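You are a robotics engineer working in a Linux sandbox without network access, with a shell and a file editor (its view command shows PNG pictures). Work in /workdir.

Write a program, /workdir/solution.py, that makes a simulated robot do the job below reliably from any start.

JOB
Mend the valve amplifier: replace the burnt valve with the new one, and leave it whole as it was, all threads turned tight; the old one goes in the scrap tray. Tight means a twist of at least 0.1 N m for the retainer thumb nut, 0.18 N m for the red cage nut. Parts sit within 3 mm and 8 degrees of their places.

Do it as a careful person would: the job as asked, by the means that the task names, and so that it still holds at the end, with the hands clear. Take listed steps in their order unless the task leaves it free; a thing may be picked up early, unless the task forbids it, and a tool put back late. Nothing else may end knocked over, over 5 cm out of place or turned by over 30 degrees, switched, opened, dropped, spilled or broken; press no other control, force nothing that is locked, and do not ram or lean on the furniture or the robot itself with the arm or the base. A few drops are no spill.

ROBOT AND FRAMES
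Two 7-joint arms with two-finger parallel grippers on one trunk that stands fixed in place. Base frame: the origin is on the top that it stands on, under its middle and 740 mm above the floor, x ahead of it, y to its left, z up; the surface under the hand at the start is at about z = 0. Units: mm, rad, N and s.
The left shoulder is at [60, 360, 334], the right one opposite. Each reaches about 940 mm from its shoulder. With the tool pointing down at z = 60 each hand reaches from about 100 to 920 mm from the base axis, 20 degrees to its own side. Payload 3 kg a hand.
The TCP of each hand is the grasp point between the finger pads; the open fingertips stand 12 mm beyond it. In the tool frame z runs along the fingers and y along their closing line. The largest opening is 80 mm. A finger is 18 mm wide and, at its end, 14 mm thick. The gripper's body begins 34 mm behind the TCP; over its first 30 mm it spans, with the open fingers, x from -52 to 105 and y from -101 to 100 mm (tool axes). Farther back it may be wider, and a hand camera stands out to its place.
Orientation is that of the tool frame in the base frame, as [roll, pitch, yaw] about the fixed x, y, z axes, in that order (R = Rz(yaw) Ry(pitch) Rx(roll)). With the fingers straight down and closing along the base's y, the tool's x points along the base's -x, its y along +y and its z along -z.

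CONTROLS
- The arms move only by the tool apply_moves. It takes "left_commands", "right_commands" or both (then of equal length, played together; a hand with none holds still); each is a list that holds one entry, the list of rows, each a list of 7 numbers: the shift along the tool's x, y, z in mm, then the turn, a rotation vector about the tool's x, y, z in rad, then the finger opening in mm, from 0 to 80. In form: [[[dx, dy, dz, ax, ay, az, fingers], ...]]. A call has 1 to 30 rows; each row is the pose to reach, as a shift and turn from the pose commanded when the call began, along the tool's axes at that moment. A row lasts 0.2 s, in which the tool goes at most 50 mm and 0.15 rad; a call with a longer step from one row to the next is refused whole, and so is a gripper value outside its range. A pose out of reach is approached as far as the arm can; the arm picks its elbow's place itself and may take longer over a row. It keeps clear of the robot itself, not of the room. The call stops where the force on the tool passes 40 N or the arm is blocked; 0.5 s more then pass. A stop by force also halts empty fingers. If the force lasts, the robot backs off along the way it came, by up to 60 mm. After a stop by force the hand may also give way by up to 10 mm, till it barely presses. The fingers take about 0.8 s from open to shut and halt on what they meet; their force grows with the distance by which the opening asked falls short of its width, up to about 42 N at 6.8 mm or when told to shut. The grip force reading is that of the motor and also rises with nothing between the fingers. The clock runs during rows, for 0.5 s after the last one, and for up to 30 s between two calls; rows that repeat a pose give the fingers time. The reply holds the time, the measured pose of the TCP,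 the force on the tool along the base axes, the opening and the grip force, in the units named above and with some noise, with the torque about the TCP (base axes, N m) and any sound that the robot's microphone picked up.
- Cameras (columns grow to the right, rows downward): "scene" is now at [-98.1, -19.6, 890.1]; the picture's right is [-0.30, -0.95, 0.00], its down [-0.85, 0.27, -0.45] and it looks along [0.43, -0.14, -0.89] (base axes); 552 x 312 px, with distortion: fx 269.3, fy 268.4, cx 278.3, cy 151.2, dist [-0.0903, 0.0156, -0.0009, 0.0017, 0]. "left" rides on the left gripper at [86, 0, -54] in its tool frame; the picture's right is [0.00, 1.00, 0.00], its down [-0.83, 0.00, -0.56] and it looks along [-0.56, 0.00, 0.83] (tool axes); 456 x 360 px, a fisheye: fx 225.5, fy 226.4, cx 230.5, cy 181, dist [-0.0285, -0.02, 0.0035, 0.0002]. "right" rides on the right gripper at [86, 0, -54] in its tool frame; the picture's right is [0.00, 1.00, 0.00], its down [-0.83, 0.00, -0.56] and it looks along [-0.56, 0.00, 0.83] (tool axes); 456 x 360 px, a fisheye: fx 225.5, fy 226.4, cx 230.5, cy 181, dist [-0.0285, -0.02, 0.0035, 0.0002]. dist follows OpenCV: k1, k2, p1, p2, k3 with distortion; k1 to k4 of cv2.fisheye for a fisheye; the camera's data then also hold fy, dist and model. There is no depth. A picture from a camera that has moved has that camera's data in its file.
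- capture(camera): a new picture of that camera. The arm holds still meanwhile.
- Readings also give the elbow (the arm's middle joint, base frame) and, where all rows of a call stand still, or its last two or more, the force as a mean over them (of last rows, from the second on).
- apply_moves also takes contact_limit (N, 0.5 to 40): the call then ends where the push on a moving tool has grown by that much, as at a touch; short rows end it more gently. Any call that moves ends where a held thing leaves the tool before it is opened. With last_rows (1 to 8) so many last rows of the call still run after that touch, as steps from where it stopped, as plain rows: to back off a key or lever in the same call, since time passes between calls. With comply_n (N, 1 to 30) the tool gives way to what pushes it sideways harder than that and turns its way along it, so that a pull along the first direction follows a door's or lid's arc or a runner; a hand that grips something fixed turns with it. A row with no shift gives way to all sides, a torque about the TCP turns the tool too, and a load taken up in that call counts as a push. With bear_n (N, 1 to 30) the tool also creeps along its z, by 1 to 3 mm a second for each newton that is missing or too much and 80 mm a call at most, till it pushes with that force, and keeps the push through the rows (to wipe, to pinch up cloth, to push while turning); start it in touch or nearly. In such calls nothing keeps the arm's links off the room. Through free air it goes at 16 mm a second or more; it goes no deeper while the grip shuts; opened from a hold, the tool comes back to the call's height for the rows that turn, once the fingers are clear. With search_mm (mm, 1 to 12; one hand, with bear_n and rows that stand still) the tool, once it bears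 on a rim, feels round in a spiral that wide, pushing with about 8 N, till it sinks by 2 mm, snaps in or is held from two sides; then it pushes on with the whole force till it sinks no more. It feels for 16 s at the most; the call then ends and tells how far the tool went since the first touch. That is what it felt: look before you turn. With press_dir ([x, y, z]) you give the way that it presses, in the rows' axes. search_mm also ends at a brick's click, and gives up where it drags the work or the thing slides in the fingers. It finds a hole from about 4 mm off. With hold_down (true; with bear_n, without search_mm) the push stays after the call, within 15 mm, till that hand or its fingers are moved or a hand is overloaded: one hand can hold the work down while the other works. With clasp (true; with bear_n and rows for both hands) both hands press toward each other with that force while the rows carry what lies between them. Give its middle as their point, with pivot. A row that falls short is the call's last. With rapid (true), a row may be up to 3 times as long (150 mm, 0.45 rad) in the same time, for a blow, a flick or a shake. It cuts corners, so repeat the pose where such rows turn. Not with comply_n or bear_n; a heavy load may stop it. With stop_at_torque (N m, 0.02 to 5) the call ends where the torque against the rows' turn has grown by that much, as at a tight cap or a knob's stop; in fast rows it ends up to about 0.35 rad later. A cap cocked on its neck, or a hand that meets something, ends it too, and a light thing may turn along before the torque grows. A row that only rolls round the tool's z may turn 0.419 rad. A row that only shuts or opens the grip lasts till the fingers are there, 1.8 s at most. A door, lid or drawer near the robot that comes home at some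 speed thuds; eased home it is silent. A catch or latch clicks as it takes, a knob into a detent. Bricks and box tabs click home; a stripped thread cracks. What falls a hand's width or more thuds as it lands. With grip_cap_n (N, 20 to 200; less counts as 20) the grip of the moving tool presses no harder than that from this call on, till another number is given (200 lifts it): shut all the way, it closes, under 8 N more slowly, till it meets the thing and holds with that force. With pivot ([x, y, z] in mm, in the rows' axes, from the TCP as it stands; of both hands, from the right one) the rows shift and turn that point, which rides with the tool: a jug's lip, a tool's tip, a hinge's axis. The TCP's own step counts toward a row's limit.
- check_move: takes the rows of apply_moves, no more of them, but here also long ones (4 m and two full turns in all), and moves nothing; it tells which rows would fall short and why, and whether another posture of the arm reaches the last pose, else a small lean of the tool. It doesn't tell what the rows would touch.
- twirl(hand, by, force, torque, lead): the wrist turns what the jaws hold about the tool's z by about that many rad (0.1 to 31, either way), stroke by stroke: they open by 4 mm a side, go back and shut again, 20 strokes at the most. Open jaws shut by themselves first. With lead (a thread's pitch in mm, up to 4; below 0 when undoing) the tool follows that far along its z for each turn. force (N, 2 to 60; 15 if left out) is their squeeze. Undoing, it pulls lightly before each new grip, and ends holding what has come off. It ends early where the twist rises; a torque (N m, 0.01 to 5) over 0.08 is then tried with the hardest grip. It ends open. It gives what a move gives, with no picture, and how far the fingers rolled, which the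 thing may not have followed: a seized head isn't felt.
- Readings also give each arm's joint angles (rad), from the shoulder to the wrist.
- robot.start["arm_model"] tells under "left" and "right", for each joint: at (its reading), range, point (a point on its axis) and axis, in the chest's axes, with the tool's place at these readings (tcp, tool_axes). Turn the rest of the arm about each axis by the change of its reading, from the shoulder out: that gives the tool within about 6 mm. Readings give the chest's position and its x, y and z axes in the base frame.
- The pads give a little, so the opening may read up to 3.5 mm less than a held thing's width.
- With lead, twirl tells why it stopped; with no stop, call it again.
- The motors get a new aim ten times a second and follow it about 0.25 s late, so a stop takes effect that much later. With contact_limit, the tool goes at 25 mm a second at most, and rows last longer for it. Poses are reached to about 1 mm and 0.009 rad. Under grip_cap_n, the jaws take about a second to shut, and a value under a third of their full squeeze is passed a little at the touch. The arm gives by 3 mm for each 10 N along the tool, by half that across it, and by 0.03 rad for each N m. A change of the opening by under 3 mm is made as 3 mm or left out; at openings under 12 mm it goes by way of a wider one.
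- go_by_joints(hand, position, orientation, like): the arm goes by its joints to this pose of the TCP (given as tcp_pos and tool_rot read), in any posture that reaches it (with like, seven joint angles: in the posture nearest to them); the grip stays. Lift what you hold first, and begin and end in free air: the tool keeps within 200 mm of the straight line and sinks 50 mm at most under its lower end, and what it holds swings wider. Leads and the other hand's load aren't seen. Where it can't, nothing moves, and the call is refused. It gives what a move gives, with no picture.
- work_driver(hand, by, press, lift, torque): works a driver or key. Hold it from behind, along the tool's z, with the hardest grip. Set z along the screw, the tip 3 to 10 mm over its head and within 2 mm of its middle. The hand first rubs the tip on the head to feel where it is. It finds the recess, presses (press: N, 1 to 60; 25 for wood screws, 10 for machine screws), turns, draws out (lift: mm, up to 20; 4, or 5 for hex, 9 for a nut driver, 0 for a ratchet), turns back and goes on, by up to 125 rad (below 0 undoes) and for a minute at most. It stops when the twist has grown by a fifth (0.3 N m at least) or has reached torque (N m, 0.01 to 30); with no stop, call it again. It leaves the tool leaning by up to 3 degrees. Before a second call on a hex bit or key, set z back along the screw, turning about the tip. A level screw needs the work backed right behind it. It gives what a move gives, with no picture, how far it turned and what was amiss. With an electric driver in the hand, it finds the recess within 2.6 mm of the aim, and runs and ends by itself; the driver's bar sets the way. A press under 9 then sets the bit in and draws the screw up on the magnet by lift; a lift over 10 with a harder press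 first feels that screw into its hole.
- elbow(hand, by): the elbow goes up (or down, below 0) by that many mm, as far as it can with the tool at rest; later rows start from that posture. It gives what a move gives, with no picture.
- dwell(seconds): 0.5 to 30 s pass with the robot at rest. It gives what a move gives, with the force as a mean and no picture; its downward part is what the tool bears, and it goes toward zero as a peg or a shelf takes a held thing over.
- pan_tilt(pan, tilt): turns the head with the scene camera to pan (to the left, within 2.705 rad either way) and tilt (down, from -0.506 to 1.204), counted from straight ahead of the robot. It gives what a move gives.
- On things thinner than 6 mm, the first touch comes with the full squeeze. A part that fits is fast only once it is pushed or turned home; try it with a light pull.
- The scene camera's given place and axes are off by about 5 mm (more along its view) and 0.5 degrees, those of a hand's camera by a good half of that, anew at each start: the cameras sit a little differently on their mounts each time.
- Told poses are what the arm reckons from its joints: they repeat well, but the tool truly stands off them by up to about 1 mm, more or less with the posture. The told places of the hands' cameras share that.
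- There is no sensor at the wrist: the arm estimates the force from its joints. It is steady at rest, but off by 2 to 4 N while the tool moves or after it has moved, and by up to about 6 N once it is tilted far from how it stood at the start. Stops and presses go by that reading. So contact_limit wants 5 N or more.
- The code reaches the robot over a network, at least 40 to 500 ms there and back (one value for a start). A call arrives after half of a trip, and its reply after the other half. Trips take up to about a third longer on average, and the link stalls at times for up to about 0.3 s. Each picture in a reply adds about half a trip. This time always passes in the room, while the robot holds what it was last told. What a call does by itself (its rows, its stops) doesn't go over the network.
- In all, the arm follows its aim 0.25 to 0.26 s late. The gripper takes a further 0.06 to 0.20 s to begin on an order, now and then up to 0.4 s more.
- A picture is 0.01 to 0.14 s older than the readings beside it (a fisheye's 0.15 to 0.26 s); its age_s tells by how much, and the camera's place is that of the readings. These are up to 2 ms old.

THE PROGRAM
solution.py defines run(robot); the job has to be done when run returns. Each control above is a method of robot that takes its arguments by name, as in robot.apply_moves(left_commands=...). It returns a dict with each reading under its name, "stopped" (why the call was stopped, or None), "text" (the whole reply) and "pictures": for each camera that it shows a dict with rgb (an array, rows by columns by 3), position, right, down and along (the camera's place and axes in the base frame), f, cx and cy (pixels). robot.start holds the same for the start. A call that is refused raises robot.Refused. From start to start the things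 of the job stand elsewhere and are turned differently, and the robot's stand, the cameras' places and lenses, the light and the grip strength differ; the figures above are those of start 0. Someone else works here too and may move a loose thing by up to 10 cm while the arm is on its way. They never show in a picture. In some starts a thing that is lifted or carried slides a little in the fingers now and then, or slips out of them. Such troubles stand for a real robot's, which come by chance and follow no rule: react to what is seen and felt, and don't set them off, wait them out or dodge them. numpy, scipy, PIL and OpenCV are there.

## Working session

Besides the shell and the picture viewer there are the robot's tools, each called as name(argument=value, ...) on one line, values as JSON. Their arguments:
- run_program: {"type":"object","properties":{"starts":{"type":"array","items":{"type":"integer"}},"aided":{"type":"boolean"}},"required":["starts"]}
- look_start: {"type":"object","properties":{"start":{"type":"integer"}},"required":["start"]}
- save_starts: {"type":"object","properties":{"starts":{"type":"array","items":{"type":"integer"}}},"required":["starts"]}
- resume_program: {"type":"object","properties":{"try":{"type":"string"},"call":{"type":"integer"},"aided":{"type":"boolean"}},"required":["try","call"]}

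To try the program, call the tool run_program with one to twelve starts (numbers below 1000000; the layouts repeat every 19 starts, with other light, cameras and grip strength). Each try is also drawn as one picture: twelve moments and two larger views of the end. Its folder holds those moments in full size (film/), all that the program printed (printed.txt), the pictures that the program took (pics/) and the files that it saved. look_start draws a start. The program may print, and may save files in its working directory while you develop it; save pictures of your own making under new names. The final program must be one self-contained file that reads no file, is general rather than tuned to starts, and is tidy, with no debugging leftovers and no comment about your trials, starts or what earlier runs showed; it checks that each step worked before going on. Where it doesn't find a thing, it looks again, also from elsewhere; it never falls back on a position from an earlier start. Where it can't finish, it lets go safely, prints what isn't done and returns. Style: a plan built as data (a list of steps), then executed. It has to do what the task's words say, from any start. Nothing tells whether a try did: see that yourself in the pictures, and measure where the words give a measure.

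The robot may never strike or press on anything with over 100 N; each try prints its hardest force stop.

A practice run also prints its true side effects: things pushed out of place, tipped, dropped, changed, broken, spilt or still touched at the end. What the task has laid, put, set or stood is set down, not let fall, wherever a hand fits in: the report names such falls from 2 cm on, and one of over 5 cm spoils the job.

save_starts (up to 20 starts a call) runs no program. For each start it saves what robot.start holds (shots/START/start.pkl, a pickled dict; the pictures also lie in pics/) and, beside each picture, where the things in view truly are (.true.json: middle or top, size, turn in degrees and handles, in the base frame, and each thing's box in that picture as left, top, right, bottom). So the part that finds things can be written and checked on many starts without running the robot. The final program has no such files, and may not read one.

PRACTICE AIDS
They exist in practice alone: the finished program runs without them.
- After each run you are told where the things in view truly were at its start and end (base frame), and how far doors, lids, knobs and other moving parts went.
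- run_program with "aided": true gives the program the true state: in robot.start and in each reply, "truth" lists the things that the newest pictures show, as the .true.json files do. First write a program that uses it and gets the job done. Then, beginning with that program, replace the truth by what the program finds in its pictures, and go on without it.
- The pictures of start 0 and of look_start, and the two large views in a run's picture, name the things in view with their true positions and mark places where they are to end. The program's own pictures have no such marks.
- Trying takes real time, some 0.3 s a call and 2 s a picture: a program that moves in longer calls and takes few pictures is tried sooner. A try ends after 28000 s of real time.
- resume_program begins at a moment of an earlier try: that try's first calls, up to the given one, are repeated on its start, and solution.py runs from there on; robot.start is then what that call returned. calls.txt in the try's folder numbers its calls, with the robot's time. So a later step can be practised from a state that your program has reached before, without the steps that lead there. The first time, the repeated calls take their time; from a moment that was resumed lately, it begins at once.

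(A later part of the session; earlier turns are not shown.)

```bash
cd /workdir; cat src/c_room.py src/d_things.py
```

```text
# ---------------------------------------------------------------- room for the hand

def solid(x_range, y_range, top):
    """Points on the sides and the top of a block that stands on the table."""
    xs, ys = (np.linspace(*span, 2 + int((span[1] - span[0]) / 8)) for span in (x_range, y_range))
    points = np.stack(np.meshgrid(xs, ys, np.linspace(2, top, 2 + int(top / 12))), -1).reshape(-1, 3)
    return points[np.isin(points[:, 0], x_range) | np.isin(points[:, 1], y_range) | (points[:, 2] == top)]


def columns(points, top, lean=np.zeros(3)):
    """Points on upright or leaning lines that rise from the table at the given places."""
    heights = np.linspace(2, top, 2 + int(top / 15))
    return (points * vec(1, 1, 0) + heights[:, None, None] * (UP + lean)).reshape(-1, 3)


def hand_blocks(opening):
    """The hand in its own axes: x from, x to, |y| from, |y| to, and how far along z each part reaches."""
    half = opening / 2
    return np.array([(-10.5, 10.5, half, half + 14, TIP), (-10.5, 10.5, half, half + 20, -8),
                     (-12, 12, half, half + 26, -15), (-21, 21, 0, 102, -34), (-52, 0, 0, 22, -38),
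                     (72, 115, 0, 16, -45), (0, 72, 0, 16, -58), (-50, 50, 0, 50, -105),
                     (-30, 30, 0, 92, -108), (-70, 70, 0, 70, -200), (-70, 70, 0, 70, -340)])


def plate(x_from, x_to, y_from, y_to, z):
    """Points on a rectangle across the tool's z and on its mirror image."""
    xs, ys = (np.linspace(low, high, 2 + int((high - low) / 30)) for low, high in ((x_from, x_to), (y_from, y_to)))
    return np.array([(x, sign * y, z) for x in xs for y in ys for sign in (1, -1)])


def hand_points(opening):
    return np.vstack([plate(*block) for block in hand_blocks(opening)])


def clearance(position, axes, opening, obstacles):
    """The least gap between the obstacles' points and the hand on its way in along the fingers."""
    x, y, z = ((obstacles - position) @ axes).T
    y, blocks = np.abs(y), hand_blocks(opening)[:, :, None]
    gaps = np.stack([np.maximum(blocks[:, 0] - x, x - blocks[:, 1]),
                     np.maximum(blocks[:, 2] - y, y - blocks[:, 3]), z - blocks[:, 4]])
    return np.linalg.norm(np.maximum(gaps, 0), axis=0).min(initial=50.0)


class Terrain:
    """The heights of what stands on the table, on a grid of centimetres and widened by three of them."""

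    def __init__(self, points):
        heights = np.full((240, 240), 30, np.float32)
        np.maximum.at(heights, self.cells(points), points[:, 2])
        self.heights = cv2.dilate(heights, cv2.getStructuringElement(cv2.MORPH_ELLIPSE, (7, 7)))

    @staticmethod
    def cells(points):
        return tuple(np.clip(np.round(points[:, :2] / 10).astype(int) + 120, 0, 239).T)

    def floor(self, shape, position, axes):
        """The least height of the TCP at which a shape that rides with the tool passes well above it all."""
        offsets = shape @ axes.T
        return (self.heights[self.cells(position + offsets)] - offsets[:, 2]).max() + 18


# ---------------------------------------------------------------- the things of the job

# The amplifier's frame: under the post, x toward its back, y to its left.
CHASSIS = np.vstack([solid(*block) for block in (
    ((-43, 130), (-126, 121), 52), ((-57, -43), (-6, 16), 44), ((-57, -43), (49, 71), 44),      # box, knobs
    ((-4, 4), (-4, 4), 174), ((-4, 4), (-38, -30), 152), ((-4, 4), (-100, -92), 152),           # post, studs
    ((-12, 12), (28, 90), 110), ((66, 124), (-88, -27), 104), ((66, 126), (27, 103), 112))])    # cans, coils
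FITTED = {"cage": solid((-28, 28), (-113, 113), 162), "retainer": solid((-18, 18), (-106, -24), 138),
          "burnt valve": solid((-14, 14), (-79, -51), 138), "new valve": solid((-14, 14), (-79, -51), 138)}
SOCKET, SOCKET_TOP, SOCKET_GRIP = -65.0, 54.0, 122.0

# A valve, along its axis from the tips of its pins.
VALVE_MIDDLE, BASE_GRIP, TOP_GRIP = 42.5, 22.0, 69.0
GLASS, BASE, RIB = 28.0, 31.5, 17.0


@dataclass
class Aspect:
    """One of the ways in which a loose thing can lie, as it looks from above."""

    outline: np.ndarray
    height: float           # of the outline over the ground
    middle: float           # the height at which the fingers take it
    span: float             # the yaws up to this one look different
    tipped: bool = False


@dataclass
class Sighting:
    score: float
    position: np.ndarray
    yaw: float
    aspect: Aspect

    @property
    def ground(self):
        return self.position[2] - self.aspect.height


@dataclass(eq=False)
class Part:
    """A piece that comes off the amplifier and goes back. Heights are those of the TCP that holds it."""

    name: str
    seat: float             # its place, to the left of the post
    seated: float           # the height there
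    standing: float         # the height when it stands on the table
    top: float              # its top, counted from the TCP
    size: tuple             # its length and the width that the fingers take
    gap: float              # the opening that passes it
    parking: tuple          # a handy place on the table, in the amplifier's frame, and the hand's yaw there
    aspects: list           # upright first
    least_score: float

    def __post_init__(self):
        self.lying = None   # (its top, the yaw of a hand that takes it) while it is off the amplifier
        self.astray = False     # whether it may be anywhere and lie in any way

    @property
    def fitted(self):
        return not self.lying

    @property
    def height(self):
        return self.standing + self.top

    @property
    def underside(self):
        return plate(-self.size[0] / 2, self.size[0] / 2, 0, self.size[1] / 2, self.standing)

    def telltale(self, views, seen):
        return 0.0

    def body(self, top, yaw):
        length, width = vec(*self.size) / 2
        return solid((-length, length), (-width, width), top[2]) @ turn(UP * yaw).T + level(top, 0)


class Cover(Part):
    def cue(self, chart):
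        return np.zeros(chart.seen.shape)

    def sightings(self, view, around, reach, yaw, doubt):
        yaws = yaw + np.linspace(-doubt, doubt, 1 + 2 * math.ceil(doubt / rad(2)))
        score, position, yaw = match_outline([view], self.aspects[0].outline, around, reach, yaws, 0.6)
        return [(position, yaw)] if score > self.least_score else []

    def hand_yaws(self, yaw):
        return [yaw, yaw + math.pi]


@dataclass(eq=False)
class Nut(Part):
    radius: float
    tint: object            # a function that tells how much a colour is like the nut's
    colour: np.ndarray
    pitch: float
    tight: float            # the twist that is asked for
    lowest: float = 0.0     # the height that keeps the turning fingers off what lies below
    sweep: tuple = None     # the hand's yaws that keep them off the post

    THREAD = 6 * TURN

    def __post_init__(self):
        super().__post_init__()
        self.undone = 0.0   # how far it has been turned out

    @property
    def on_thread(self):
        return self.seated + self.pitch * np.clip(self.undone, 0, self.THREAD + math.pi) / TURN

    def spots(self, chart):
        """How much of the nut's colour each place has, and how much more than its surroundings."""
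        tint = self.tint(chart.rgb)
        core = blur(tint, 0.5 * self.radius / chart.cell)
        return core, core - blur(tint, 1.5 * self.radius / chart.cell)

    def cue(self, chart):
        core, spots = self.spots(chart)
        return np.clip(np.minimum(2 * spots, core), -0.2, 0.25)

    def sightings(self, view, around, reach, yaw=0.0, doubt=None):
        chart = Chart(view, around, reach + 2 * self.radius, 0.6 if reach < 40 else 1.2)
        (core, spots), found = self.spots(chart), []
        for guess in peaks(chart, spots, self.radius, 5):
            if apart(guess, around) < reach + self.radius and chart.lookup(core, guess[None])[0] > 0.15:
                side_in_view = self.height * level(guess - view.eye, 0) / (view.eye - guess)[2]
                middle, sound = fit_disc(view, guess + 0.4 * side_in_view, self.radius, self.colour)
                if sound > 0.6:
                    found.append((middle, yaw))
        return sorted(found, key=lambda sighting: apart(sighting[0], around))

    def hand_yaws(self, yaw):
        return [yaw + rad(angle) for angle in (0, 30, -30, 60, -60, 90, -90, 180)]


@dataclass(eq=False)
class Valve:
    name: str
    fitted: bool
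    lying: tuple = None     # (its middle, the heading from pins to top) once it is known to lie somewhere

    size, height, least_score = (85, 32), 15.0, 0.47
    aspects = [Aspect(np.vstack([lengthwise(-29, -8, 16, 16), lengthwise(-4, 28, 14.5), lengthwise(-41, -33, 2, 5, 8),
                                 crosswise(14, -30, -4, 28), circle(14.5, 28, span=1.5)]), height, height, TURN)]

    def cue(self, chart):
        grey = np.log(chart.rgb.mean(-1) + 20)
        return 0.3 * np.clip(chart.blur(grey, 45) - chart.blur(grey, 12), -0.3, 0.3)

    def telltale(self, views, seen):
        """A bonus for bright pins beside a dark base."""
        def brightness(view, start, end):
            grid = np.stack(np.meshgrid(np.arange(start, end), np.arange(-10, 10.1, 0.8), [0.0]), -1)[:, :, 0]
            return np.log(view.sample(seen.position + grid @ lying_axes(seen.yaw).T).mean(-1) + 20)

        shine = [brightness(view, -40, -31).mean(1).max() - np.median(brightness(view, -27, -9)) for view in views]
        return 0.15 * np.clip(np.median(shine), 0, 0.9)

    def frame(self):
        """The tips of its pins as it lies, and its axes: along it, across it and down."""
        middle, angle = self.lying
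        axes = lying_axes(angle) @ turn(vec(0, -0.04, 0))
        return middle - VALVE_MIDDLE * axes[:, 0], axes


def lying_axes(yaw):
    return turn(UP * yaw) @ np.diag([1.0, -1.0, -1.0])


@dataclass
class SideGrip:
    """A way to take a lying thing: that far along it, the TCP that far short of its axis."""

    along: float
    side: int               # 1: the camera toward the thing's top
    pitch: float = 0.0      # the fingers slant toward its foot
    lean: float = 0.0       # the hand leans round its axis
    short: float = 0.0
    gap: float = 36.0       # the opening on the way in
    spin: float = 0.0       # a round thing can be taken from any side

    def pose(self, origin, axes):
        axes = axes @ turn(UP * self.spin) @ turn(vec(self.lean, 0, 0))
        return (origin + axes @ vec(self.along, 0, -self.short),
                axes @ turn(vec(0, -self.pitch, 0)) @ np.diag([self.side, self.side, 1]))

    @property
    def chord(self):
        """A valve's width where the fingertips end."""
        radius = (GLASS if self.along > VALVE_MIDDLE else BASE) / 2
        above_axis = self.short - TIP * math.cos(self.pitch) - 6 * abs(math.sin(self.pitch))
        return 2 * math.sqrt(radius ** 2 - max(0, above_axis) ** 2)

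    @property
    def rights(self):
        """Whether the hand can turn a small thing from this grip by nearly a quarter turn, and still set it down."""
        return self.pitch > rad(20 if self.side == 1 else 45)


def fitting(grips, frame, ground, obstacles, least_gap):
    """Those of the grips that leave the hand room, raised off the ground as needed, the handiest first."""
    obstacles, rated = obstacles[obstacles[:, 2] > ground + 4], []
    obstacles = obstacles[apart(obstacles, frame[0]) < 320]
    for grip in grips:
        position, axes = grip.pose(*frame)
        most, lowest = max(9, grip.short), position[2] + (hand_points(grip.gap) @ axes[2]).min()
        grip.short += max(0, ground + 1.5 - lowest) / math.cos(grip.lean)
        if grip.short <= most:
            gap = clearance(*grip.pose(*frame), grip.gap, obstacles)
            awkward = 6 * abs(grip.lean) + 3 * abs(grip.pitch) + 0.02 * abs(grip.along - grips[0].along)
            if gap >= least_gap:
                rated.append((min(gap, 8) - awkward - 0.3 * grip.short, grip))
    return [grip for _, grip in sorted(rated, key=lambda pair: -pair[0])]


def valve_grips(valve, obstacles, places, shorts, least_gap):
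    grips = [SideGrip(along, side, rad(pitch), rad(lean), short, 36 if along > VALVE_MIDDLE else 40)
             for along, side, pitch, lean, short in itertools.product(
                 places, (1, -1), (0, 15, -15, 30), (0, 8, -8, 15, -15, 22, -22, 30, -30), shorts)]
    return fitting(grips, valve.frame(), valve.lying[0][2] - valve.height, obstacles, least_gap)


def part_grips(part, seen, frame, obstacles):
    """Grips on a part as it is seen to lie; if it is tipped, first those that can right it."""
    spins, leans = ((0,), (0, 10, -10, 20, -20)) if seen.aspect.span else (range(0, 180, 15), (0,))
    grips = [SideGrip(0, side, rad(pitch), rad(lean), 0, part.gap, rad(spin))
             for side, pitch, lean, spin in itertools.product((-1, 1), (0, 25, -25, 12, -12, 38, -38, 50), leans, spins)]
    grips = fitting(grips, frame, seen.ground, obstacles, 2.5)
    return sorted(grips, key=lambda grip: seen.aspect.tipped and not grip.rights)


def ways_out(valve, obstacles):
    """Shifts along the table that bring a hemmed-in valve toward the open, the best first."""
    pins, axes = valve.frame()
    obstacles = obstacles[(obstacles[:, 2] > pins[2] - 11) & (apart(obstacles, pins) < 320)]
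    low, rated = obstacles[obstacles[:, 2] < pins[2] + 15], []

    def valve_gap(shift):
        return off_line(low, pins + shift + 14 * axes[:, 0], pins + shift + 71 * axes[:, 0]).min(initial=50)

    for angle, distance in itertools.product(np.arange(0, TURN, rad(22.5)), (15, 28, 45, 70)):
        shift = distance * heading(valve.lying[1] + angle)
        gaps = [valve_gap(stage) for stage in np.linspace(0, shift, 6)]
        if min(gaps) > min(gaps[0], 20) - 1:
            room = max(clearance(*SideGrip(along, side, 0, rad(lean), 2).pose(pins + shift, axes), 36, obstacles)
                       for along, side, lean in itertools.product((52, 63), (1, -1), (0, 10, -10)))
            rated.append((min(room, 10) + 0.5 * min(gaps[1], 22) + 0.1 * min(gaps[-1], 35) - 0.04 * distance, shift))
    return [shift for _, shift in sorted(rated, key=lambda pair: -pair[0])]


def drags(valve, obstacles):
    """Pinches high up on a valve, each with a shift that the hand has room to draw it by, the best first."""
    pins, axes = valve.frame()
    pinches = valve_grips(valve, obstacles, (23, 50, 64), (0, 10, 14, 17, 19.5), 1.5)
    pinches = [pinch for pinch in pinches if pinch.short < 18 or pinch.along < VALVE_MIDDLE]
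    obstacles = obstacles[(obstacles[:, 2] > pins[2] - 11) & (apart(obstacles, pins) < 320)]
    for shift, pinch in itertools.product(ways_out(valve, obstacles), pinches):
        if all(clearance(*pinch.pose(pins + stage, axes), pinch.gap, obstacles) > 1
               for stage in np.linspace(shift, shift / 5, 5)):
            yield pinch, shift


def nut_aspects(radius, head, collar, bore, blind):
    """A knurled head on a short collar: upright, on its side and upside down."""
    rim, hole = circle(radius), np.vstack([circle(bore)] * 2)
    flank = np.vstack([lengthwise(-head / 2, head / 2, radius, radius), lengthwise(-head / 2 - 4, -head / 2 - 1, collar),
                       crosswise(radius - 1, head / 2), crosswise(collar - 1, -head / 2 - 4.2),
                       [row for row in crosswise(radius - 1, -head / 2) if abs(row[1]) > collar]])
    return [Aspect(rim if blind else np.vstack([rim, hole]), head + 4.2, head / 2 + 4.2, 0),
            Aspect(flank, radius, radius, TURN, tipped=True),
            Aspect(np.vstack([rim, hole, circle(collar)]), head, head / 2, 0, tipped=True)]


def make_parts():
    thumb_nut = dict(seated=153.5, standing=18.0, top=-4.5, size=(18, 17), gap=28, least_score=0.45,
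                     aspects=nut_aspects(9.1, 9.3, 4.5, 2.2, False), radius=9.1, tint=brassiness,
                     colour=vec(0.5, 0.5, -1), pitch=0.8, tight=0.1, lowest=157.7)
    cage = np.vstack([lengthwise(-110, 110, 27), slots(range(26, 99, 9)), *[crosswise(25, -112, 112)] * 2,
                      *[circle(3.3), slots((17, 107), rad(90))] * 3])
    retainer = np.vstack([lengthwise(-33, 33, 18), crosswise(10, -41, 41), circle(11.6), circle(3, -31), circle(3, 31)])
    parts = [
        Cover("cage", 0, 145.0, 93.0, 16.0, (224, 54), 72, (235, 555, 0), [Aspect(cage, 109, 93, math.pi)], 0.22),
        Cover("retainer", SOCKET, 147.0, 13.0, -10.0, (82, 36), 48, (265, 400, rad(-90)),
              [Aspect(retainer, 3, 8, math.pi)], 0.42),
        Nut("red cage nut", 0, 175.5, 14.8, 2.5, (28, 26.5), 38, (130, 475, rad(-90)),
            nut_aspects(13.45, 13.1, 7, 2.7, True), 0.5, radius=13.45, tint=redness, colour=vec(1, -0.5, -0.5),
            pitch=1.0, tight=0.18),
        Nut("outer thumb nut", -96, parking=(145, 400, rad(-90)), **thumb_nut),
        Nut("inner thumb nut", -34, parking=(200, 400, rad(-90)), sweep=(rad(-146), rad(-34)), **thumb_nut)]
    return {part.name: part for part in parts}


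def brassiness(rgb):
    return yellowness(rgb) - 0.3


def red_spots(view):
    """Places in a wide picture that look like the red nut on top of the dark cage."""
    chart = Chart(view, vec(420, 0, 175), 480, 3.0)
    red, grey = redness(chart.rgb), np.log(chart.rgb.mean(-1) + 20)
    spots = blur(red, 2.5) - blur(np.maximum(red, 0), 8) - 0.15 * (chart.blur(grey, 30) - chart.blur(grey, 150))
    return peaks(chart, np.where(chart.seen & (blur(red, 2) > 0.05), spots, -1).astype(np.float32), 40, 3)


def calibrate(pictures, nut, guess):
    """How the camera truly sits on the hand, and where the nut is, from several views of the nut."""
    mount, top = np.zeros(6), guess
    for _ in range(2):
        sighted = []
        for picture in pictures:
            view = View(picture, mount)
            for middle, _ in nut.sightings(view, top, 20)[:1]:
                mm_per_pixel = np.linalg.norm(middle - view.eye) / picture["f"]
                sighted.append((picture, view.project(middle), mm_per_pixel))
        if len(sighted) < 4:
            raise Trouble("the red nut is not seen well enough")

        def misfit(x):
            misses = [(View(picture, x[:6]).project(level(x[6:], top[2])) - pixel) * scale
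                      for picture, pixel, scale in sighted]
            return np.concatenate([x[:3] / 2.5, x[3:6] / 0.006, np.ravel(misses) / 0.15])

        fit = least_squares(misfit, [*mount, *top[:2]], x_scale=[1, 1, 1, 0.003, 0.003, 0.003, 1, 1],
                            loss="soft_l1", f_scale=2.5)
        mount, top = fit.x[:6], level(fit.x[6:], top[2])
    if np.median(np.abs(fit.fun[6:])) > 3:
        raise Trouble("the views of the red nut disagree")
    return mount, top


def find_tray(view, around, reach):
    """The middle of the yellow tray and the points of its rim."""
    chart = Chart(view, level(around, 30), reach + 90, 2.0)
    for points in blobs(chart, chart.seen & (yellowness(blur(chart.rgb, 1)) > 0.38)):
        middle, sides, _ = box = cv2.minAreaRect(points[:, :2].astype(np.float32))
        if 100 < min(sides) < 135 and 120 < max(sides) < 155 and len(points) * 4 > 0.6 * np.prod(sides):
            corners = cv2.boxPoints(box)
            rim = np.linspace(corners, np.roll(corners, 1, 0), 18).reshape(-1, 2)
            return level(middle, 4), columns(np.column_stack([rim, np.zeros(len(rim))]), 31)
    return None


def find_loose(thing, views, around, reach, grounds, shunned):
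    """The best sighting of a thing that lies in any way on any of the grounds, away from the shunned points."""
    def likely(charts):
        chart = charts[0]
        taken = np.zeros(chart.seen.shape, np.uint8)
        near = shunned[np.abs(shunned[:, 2] - chart.middle[2]) < 12]
        for x, y in np.round((near - chart.middle)[:, :2] / chart.cell + chart.half).astype(int):
            cv2.circle(taken, (int(x), int(y)), round(8 / chart.cell), 1, -1)
        unseen = np.median([~chart.seen for chart in charts], axis=0)
        return np.median([thing.cue(chart) for chart in charts], axis=0) - taken - unseen

    found = []
    for aspect, ground in itertools.product(thing.aspects, grounds):
        size = extent(aspect.outline)
        cell = max(0.4, min(0.7, size / 30)) if reach < 40 else max(1.2, size / 40)
        yaws = np.linspace(0, aspect.span, max(1, round(aspect.span * size / cell / 3)), endpoint=False)
        found.append(Sighting(*match_outline(views, aspect.outline, level(around, ground + aspect.height),
                                             reach, yaws, cell, likely), aspect))
    return max(found, key=lambda seen: seen.score)


def find_mark(view, foot, reach):
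    """The heading of the red rib on an upright valve's base, if it faces the camera within that angle."""
    sideways = np.linspace(-0.98, 0.98, 60)
    facing = angle_of(view.eye - foot)
    ring = RIB * np.array([heading(facing + angle) for angle in np.arcsin(sideways)])
    red = np.median(redness(view.sample(foot + ring + UP * np.arange(17, 31)[:, None, None])), axis=0)
    weight = np.maximum(red - 0.6 * red.max(), 1e-9)
    angle = math.asin(weight @ sideways / weight.sum())
    return facing + angle if red.max() > 0.12 and abs(angle) < reach else None


def against_mat(chart):
    """How much brighter and how much warmer than the mat each cell of a chart is."""
    logs = np.log(blur(chart.rgb, 0.7) + 15)
    bright, warm = logs.mean(-1), logs[..., 0] - logs[..., 2]
    mat = chart.seen & (warm < np.percentile(warm[chart.seen], 45))
    return bright - np.median(bright[mat]), warm - np.median(warm[mat])


def wooden_things(view, around):
    """Points on the blocks and boards that lie round a place. Things may stand on a board."""
    chart = Chart(view, level(around, 20), 170, 1.5)
    _, warm = against_mat(chart)
    wood = cv2.morphologyEx((chart.seen & (warm > 0.2)).astype(np.uint8), cv2.MORPH_OPEN, np.ones((7, 7), np.uint8))
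    rim = (wood > cv2.erode(wood, np.ones((3, 3), np.uint8))) & (np.indices(wood.shape).sum(0) % 2 == 0)
    sparse = (np.indices(wood.shape) % 6 == 0).all(0)
    boards = np.zeros_like(wood)
    for contour in cv2.findContours(wood, cv2.RETR_EXTERNAL, cv2.CHAIN_APPROX_SIMPLE)[0]:
        if max(cv2.minAreaRect(contour)[1]) * chart.cell > 130:
            cv2.fillConvexPoly(boards, cv2.convexHull(contour), 1)
    laden = cv2.erode(boards, cv2.getStructuringElement(cv2.MORPH_ELLIPSE, (25, 25))) > 0
    return np.vstack([columns(chart.points[rim | (wood > 0) & sparse], 21), columns(chart.points[laden & sparse], 49)])


def pale_things(view, around):
    """Places on the table where something pale stands, such as a leaflet."""
    chart = Chart(view, level(around, 0), 330, 3.0)
    bright, warm = against_mat(chart)
    pale = (chart.seen & (bright + 2 * np.minimum(warm, 0.08) > 0.42) & (warm < 0.3)).astype(np.uint8)
    pale = cv2.morphologyEx(pale, cv2.MORPH_OPEN, np.ones((3, 3), np.uint8))
    return chart.points[(pale > 0) & (np.indices(pale.shape) % 4 == 0).all(0)]


def free_room(view, around):
    """A chart of the table, and on it the distance to the nearest place that is not bare mat, lit or shaded."""
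    chart = Chart(view, level(around, 0), 260, 2.5)
    bright, warm = against_mat(chart)
    plain = chart.seen & (-1.1 < bright) & (bright < 0.45) & (np.abs(warm) < 0.2)
    return chart, cv2.distanceTransform(plain.astype(np.uint8), cv2.DIST_L2, 3) * chart.cell
```

```bash
cd /workdir; cat src/e_bench.py
```

```text
# ---------------------------------------------------------------- looking and getting about

class Bench:
    """What is known of the bench, and the ways to look at it and to move over it."""

    RIGHT_REST = (vec(300, -600, 400), pointing_down(0), [-0.22, -0.79, -0.44, 2.53, -0.31, 1.36, -0.48])
    ELSEWHERE = [vec(0, 0, 0), vec(0, 130, 0), vec(0, -130, 0), vec(-110, 0, 0), vec(110, 0, 0)]
    GROUNDS = np.arange(0, 170, 7.5)        # the heights at which a fallen thing may have come to rest

    def __init__(self, robot):
        self.robot = robot
        self.left, self.right = Hand(robot, "left"), Hand(robot, "right")
        self.parts = make_parts()
        self.burnt, self.new = Valve("burnt valve", fitted=True), Valve("new valve", fitted=False)
        self.mount = np.zeros(6)
        self.post, self.yaw = None, 0.0
        self.tray, self.tray_rim = None, np.zeros((0, 3))
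        self.leaflets = np.zeros((0, 3))
        self.table, self.room = None, None
        self.load = None            # the part or valve that is being carried
        self.side_grip = None       # how the left hand holds a valve, unless from the top
        self.close_views = []
        self.mishaps = 0

    def at(self, back, left, z=0.0):
        return self.post + turn(UP * self.yaw) @ vec(back, left, z)

    def amplifier(self):
        things = self.parts["cage"], self.parts["retainer"], self.burnt, self.new
        body = np.vstack([CHASSIS, *(FITTED[thing.name] for thing in things if thing.fitted)])
        return body @ turn(UP * self.yaw).T + self.post

    def obstacles(self, but=None):
        known = [self.leaflets, self.tray_rim] + ([] if self.post is None else [self.amplifier()])
        return np.vstack(known + [part.body(*part.lying) for part in self.parts.values()
                                  if part.lying and part is not but])

    def shape(self):
        """The left hand and its load, as points in the tool's axes."""
        if isinstance(self.load, Part):
            load = [self.load.underside]
        elif self.load:
            load = [plate(-60, 60, 0, 0, 45) if self.side_grip else plate(0, 0, 0, 0, TOP_GRIP)]
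        else:
            load = []
        return np.vstack([hand_points(self.left.opening), *load])

    def floor(self):
        return functools.partial(Terrain(self.obstacles()).floor, self.shape())

    def roomy(self, position, axes):
        """Whether a pose keeps the wrist off the shoulders and the hand out of the unknown room behind the leaflet."""
        points, wrist = position + self.shape() @ axes.T, position - 280 * axes[:, 2]
        return (np.linalg.norm(wrist - SHOULDERS["left"]) > Hand.FOLDED - 10
                and np.linalg.norm(wrist - SHOULDERS["right"]) > 135
                and (self.post is None or ((points - self.post) @ heading(self.yaw)).max() < 400))

    def routes(self, position, axes):
        """Ways to a pose over all that is in the way, the best first: round tall things if that stays lower."""
        floor = self.floor()
        routes = {bow: self.left.route(position, axes, floor, bow) for bow in (0, 0.12, -0.12, 0.24, -0.24)}
        cost = {bow: np.mean([point[2] for point, _ in route]) + 120 * abs(bow) for bow, route in routes.items()}
        return [routes[bow] for bow in sorted(cost, key=cost.get)]

    def way_to(self, position, axes):
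        """The best route that the arm can follow, if there is one."""
        routes = self.routes(position, axes)[:3] if self.roomy(position, axes) else []
        return next(filter(self.left.reaches, routes), None)

    def move(self, position, axes):
        routes = self.routes(position, axes)
        self.left.follow(next(filter(self.left.reaches, routes), routes[0]))

    def move_to_first(self, poses):
        """Go to the first of the poses that the arm can get to. Returns it, or None."""
        for pose in itertools.islice(poses, 12):
            route = self.way_to(*pose)
            if route:
                self.left.follow(route)
                return pose
        return None

    def view(self):
        return View(self.left.picture(), self.mount)

    def overlook(self, point, height, yaw=None):
        """A view from straight above a point, the hand turned and raised as the room and its reach ask.
        After each mishap it prefers another side."""
        if yaw is None:
            far = apart(point, SHOULDERS["left"]) > 560
            yaw = self.left.bearing(point) - (rad(170) if far else 0)
        floor, poses = self.floor(), []
        for lift, swing in itertools.product((0, 60, 130, 220), np.roll((0, -45, 45, -90, 90, 180), -self.mishaps)):
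            axes = pointing_down(yaw + rad(swing), rad(15))
            position = level(point, height + lift) - axes @ CAMERA
            if (self.left.can_turn_to(yaw + rad(swing), position) and position[2] > floor(position, axes)
                    and self.roomy(position, axes)):
                poses.append((position, axes))
        self.move_to_first(poses)
        return self.view()

    def search(self, name, around, height, finder):
        """What the finder makes of the first view, from above a place or from beside it, that shows the thing."""
        for offset in self.ELSEWHERE:
            found = finder(self.overlook(around + offset, height), around + offset / 2)
            if found:
                return found
        raise Trouble(f"the {name} is not found")

    def note_leaflets(self, view, around):
        """Whatever is pale behind the amplifier counts as a tall card that leans back."""
        feet = pale_things(view, around)
        behind = (feet - self.post) @ heading(self.yaw)
        feet = feet[(behind > 148) & (behind < 270)]
        self.leaflets = np.vstack([self.leaflets, columns(feet, 265, 0.33 * heading(self.yaw))])

    def likely_amplifiers(self):
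        yield from red_spots(View(self.robot.start["pictures"]["scene"]))
        self.left.travel(vec(330, 560, 420), pointing_down(0), 400)
        for pan in (0.0, 0.5, -0.5):
            self.robot.pan_tilt(pan=pan, tilt=1.05)
            yield from red_spots(View(self.robot.capture(camera="scene")["pictures"]["scene"]))

    def sight_closed_amplifier(self, view, around, reach):
        """The red nut's top and the amplifier's yaw, if the view shows the nut on the cage."""
        nut, cage = self.parts["red cage nut"], self.parts["cage"]
        for top, _ in nut.sightings(view, level(around, nut.seated + nut.top), reach):
            for _, yaw in cage.sightings(view, level(top, cage.seated + cage.top), 6, rad(-90), rad(80)):
                return top, yaw + rad(90)
        return None

    def find_amplifier(self):
        self.right.travel(*self.RIGHT_REST[:2])
        for guess in self.likely_amplifiers():
            first = self.overlook(guess, 410, 0.0)
            found = self.sight_closed_amplifier(first, guess, 60)
            if found:
                break
        else:
            raise Trouble("the amplifier is not found")
        top, self.yaw = found
        self.post = level(top, 0)
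        low, high = self.left.yaw_range(top)
        pictures = [first.picture]
        for share, height, overhead in ((0.95, 300, True), (0.75, 215, False), (0.55, 300, True),
                                        (0.35, 400, True), (0.2, 215, False), (0.1, 300, True)):
            axes = pointing_down(low + share * (high - low), rad(15) * overhead)
            if self.move_to_first([(level(top, height) - axes @ CAMERA * overhead, axes)]):
                pictures.append(self.left.picture())
        self.mount, top = calibrate(pictures, self.parts["red cage nut"], top)
        self.post = level(top, 0)
        found = self.sight_closed_amplifier(View(first.picture, self.mount), top, 10)
        if not found:
            raise Trouble("the cage is not seen well enough")
        self.yaw = found[1]

    def look_round(self):
        """Find the leaflet, the free room on the table and the scrap tray."""
        for side in (self.at(110, -250), self.at(140, 370)):
            view = self.overlook(side, 460)
            self.note_leaflets(view, side)
        self.table, self.room = free_room(view, self.at(150, 460))
        self.tray = self.at(30, 260)
        self.locate_tray()

    def free_spots(self, handy, size, part=None):
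        """Free places on the table near a handy one for a thing of that size, with its yaw, the best first."""
        others, choices = self.obstacles(but=part), []
        for quarters, *shift in itertools.product((0, 1, 2), *[range(-90, 91, 15)] * 2):
            spot, yaw = self.at(*np.add(handy[:2], shift)), self.yaw + handy[2] + rad(90) * quarters
            spine = spot + np.linspace(-0.5, 0.5, 9)[:, None] * (size[0] - size[1]) * heading(yaw)
            gap = min(self.table.lookup(self.room, spine).min(), off_line(others, spine[0], spine[-1]).min())
            if gap > size[1] / 2 + 8:
                choices.append((min(gap - size[1] / 2, 25) - 0.2 * np.hypot(*shift) - 8 * quarters, spot, yaw))
        return [choice[1:] for choice in sorted(choices, key=lambda choice: -choice[0])]

    def locate_tray(self):
        found = find_tray(self.overlook(self.tray, 380), self.tray, 100)
        self.tray, self.tray_rim = found or self.search(
            "scrap tray", self.tray, 500, lambda view, around: find_tray(view, around, 300))

    def centre_on(self, nut):
        """Look at a nut on its thread and set the amplifier's place by it. Returns the nut's top."""
        top = self.at(0, nut.seat, nut.on_thread + nut.top)
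        view = self.overlook(top, top[2] + 140, self.yaw - rad(45))
        found = nut.sightings(view, top, 15) or self.search(
            nut.name, top, 360, lambda view, _: nut.sightings(view, top, 25))
        self.post = self.post + level(found[0][0] - top, 0)
        return found[0][0]

    def square_up(self):
        """Set the amplifier's place and yaw by the two thumb nuts."""
        outer, inner = self.parts["outer thumb nut"], self.parts["inner thumb nut"]
        middle = self.at(0, SOCKET, outer.seated + outer.top)

        def both(view, around):
            tops = [top for top, _ in outer.sightings(view, around, 110)]
            for pair in itertools.permutations(tops, 2):
                if (abs(apart(*pair) - (inner.seat - outer.seat)) < 3
                        and abs(wrap(angle_of(pair[1] - pair[0]) - rad(90) - self.yaw)) < rad(20)):
                    return [fit_disc(view, top, outer.radius, outer.colour)[0] for top in pair]
            return None

        first, second = self.search("pair of thumb nuts", middle, 315, both)
        self.yaw = angle_of(second - first) - rad(90)
        self.post = level(first + second, 0) / 2 - SOCKET * heading(self.yaw + rad(90))

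    def twins(self, thing):
        """Where the things are that could be taken for this one."""
        if isinstance(thing, Valve):
            return [other.lying[0] for other in (self.burnt, self.new) if other is not thing and other.lying]
        return [other.lying[0] if other.lying else self.at(0, other.seat, other.seated + other.top)
                for other in self.parts.values() if other is not thing and other.size == thing.size]

    def sight(self, part, view, reach, doubt):
        """A standing part's place in a view, near where it was."""
        found = part.sightings(view, part.lying[0], reach, part.lying[1], doubt)
        return [sighting for sighting in found if all(apart(sighting[0], twin) > 10 for twin in self.twins(part))]

    def glance_at(self, part, reach):
        top, yaw = part.lying
        return self.sight(part, self.overlook(top, top[2] + 110 + 0.6 * part.size[0], yaw), reach, rad(8))

    def views_round(self, point, height, base):
        return [self.overlook(point + base * vec(*offset, 0), height) for offset in ((-0.5, 1), (-0.5, -1), (0, 0))]

    def shunned(self, thing, mistaken=()):
        """Points at which a loose thing cannot be."""
        spread = solid((-0.3 * thing.size[1], 0.3 * thing.size[1]), (-0.3 * thing.size[1], 0.3 * thing.size[1]), 0)
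        return np.vstack([self.leaflets, *(place + spread + UP * rise for place in [*self.twins(thing), *mistaken]
                                           for rise in (-15, 0, 15))])

    def examine(self, thing, place, ground):
        """How a loose thing lies, from close above a place and a ground that it is thought to be on."""
        self.close_views = self.views_round(place, ground + thing.height + 115 + thing.size[0], 20 + thing.size[0] / 4)
        on_table = ground < 9 and apart(place, self.tray) > 70
        seen = find_loose(thing, self.close_views, place, 18, [0] if on_table else ground + np.arange(-8, 9, 2),
                          self.shunned(thing))
        return seen if seen.score + thing.telltale(self.close_views, seen) > thing.least_score else None

    def seek(self, thing, places, grounds):
        """Find a loose thing: where it was last, or else by wide views over the places and a close look at each guess."""
        seen = thing.lying and self.examine(thing, thing.lying[0], thing.lying[0][2] - thing.height)
        mistaken = []
        for place in places:
            views = [] if seen else self.views_round(place, 300 + thing.size[0], 50)
            for _ in range(2 if views else 0):
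                guess = find_loose(thing, views, place, 150, grounds, self.shunned(thing, mistaken))
                if guess.score < 0.55 * thing.least_score:
                    break
                seen = self.examine(thing, guess.position, guess.ground)
                if seen:
                    break
                mistaken.append(guess.position)
        if not seen:
            raise Trouble(f"the {thing.name} is not found")
        return seen

    def round_about(self, thing):
        """Places to look for a thing that has strayed."""
        last = thing.lying[0]
        places = [self.at(40, -60), self.at(80, 200), self.at(180, 440), self.at(-110, 0), self.at(20, -230)]
        return [last] + sorted(places, key=lambda place: apart(place, last))

    def locate_valve(self, valve):
        """Find a loose valve. Returns the points of all that stands near it."""
        if valve.lying:
            seen = self.seek(valve, self.round_about(valve), self.GROUNDS)
        else:
            places = [(20, -230), (-100, -60), (0, 230), (-60, -400), (200, 420)]
            seen = self.seek(valve, [self.at(*place) for place in places], [0])
        valve.lying = seen.position, seen.yaw
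        return np.vstack([self.obstacles(), wooden_things(self.close_views[-1], seen.position)])
```

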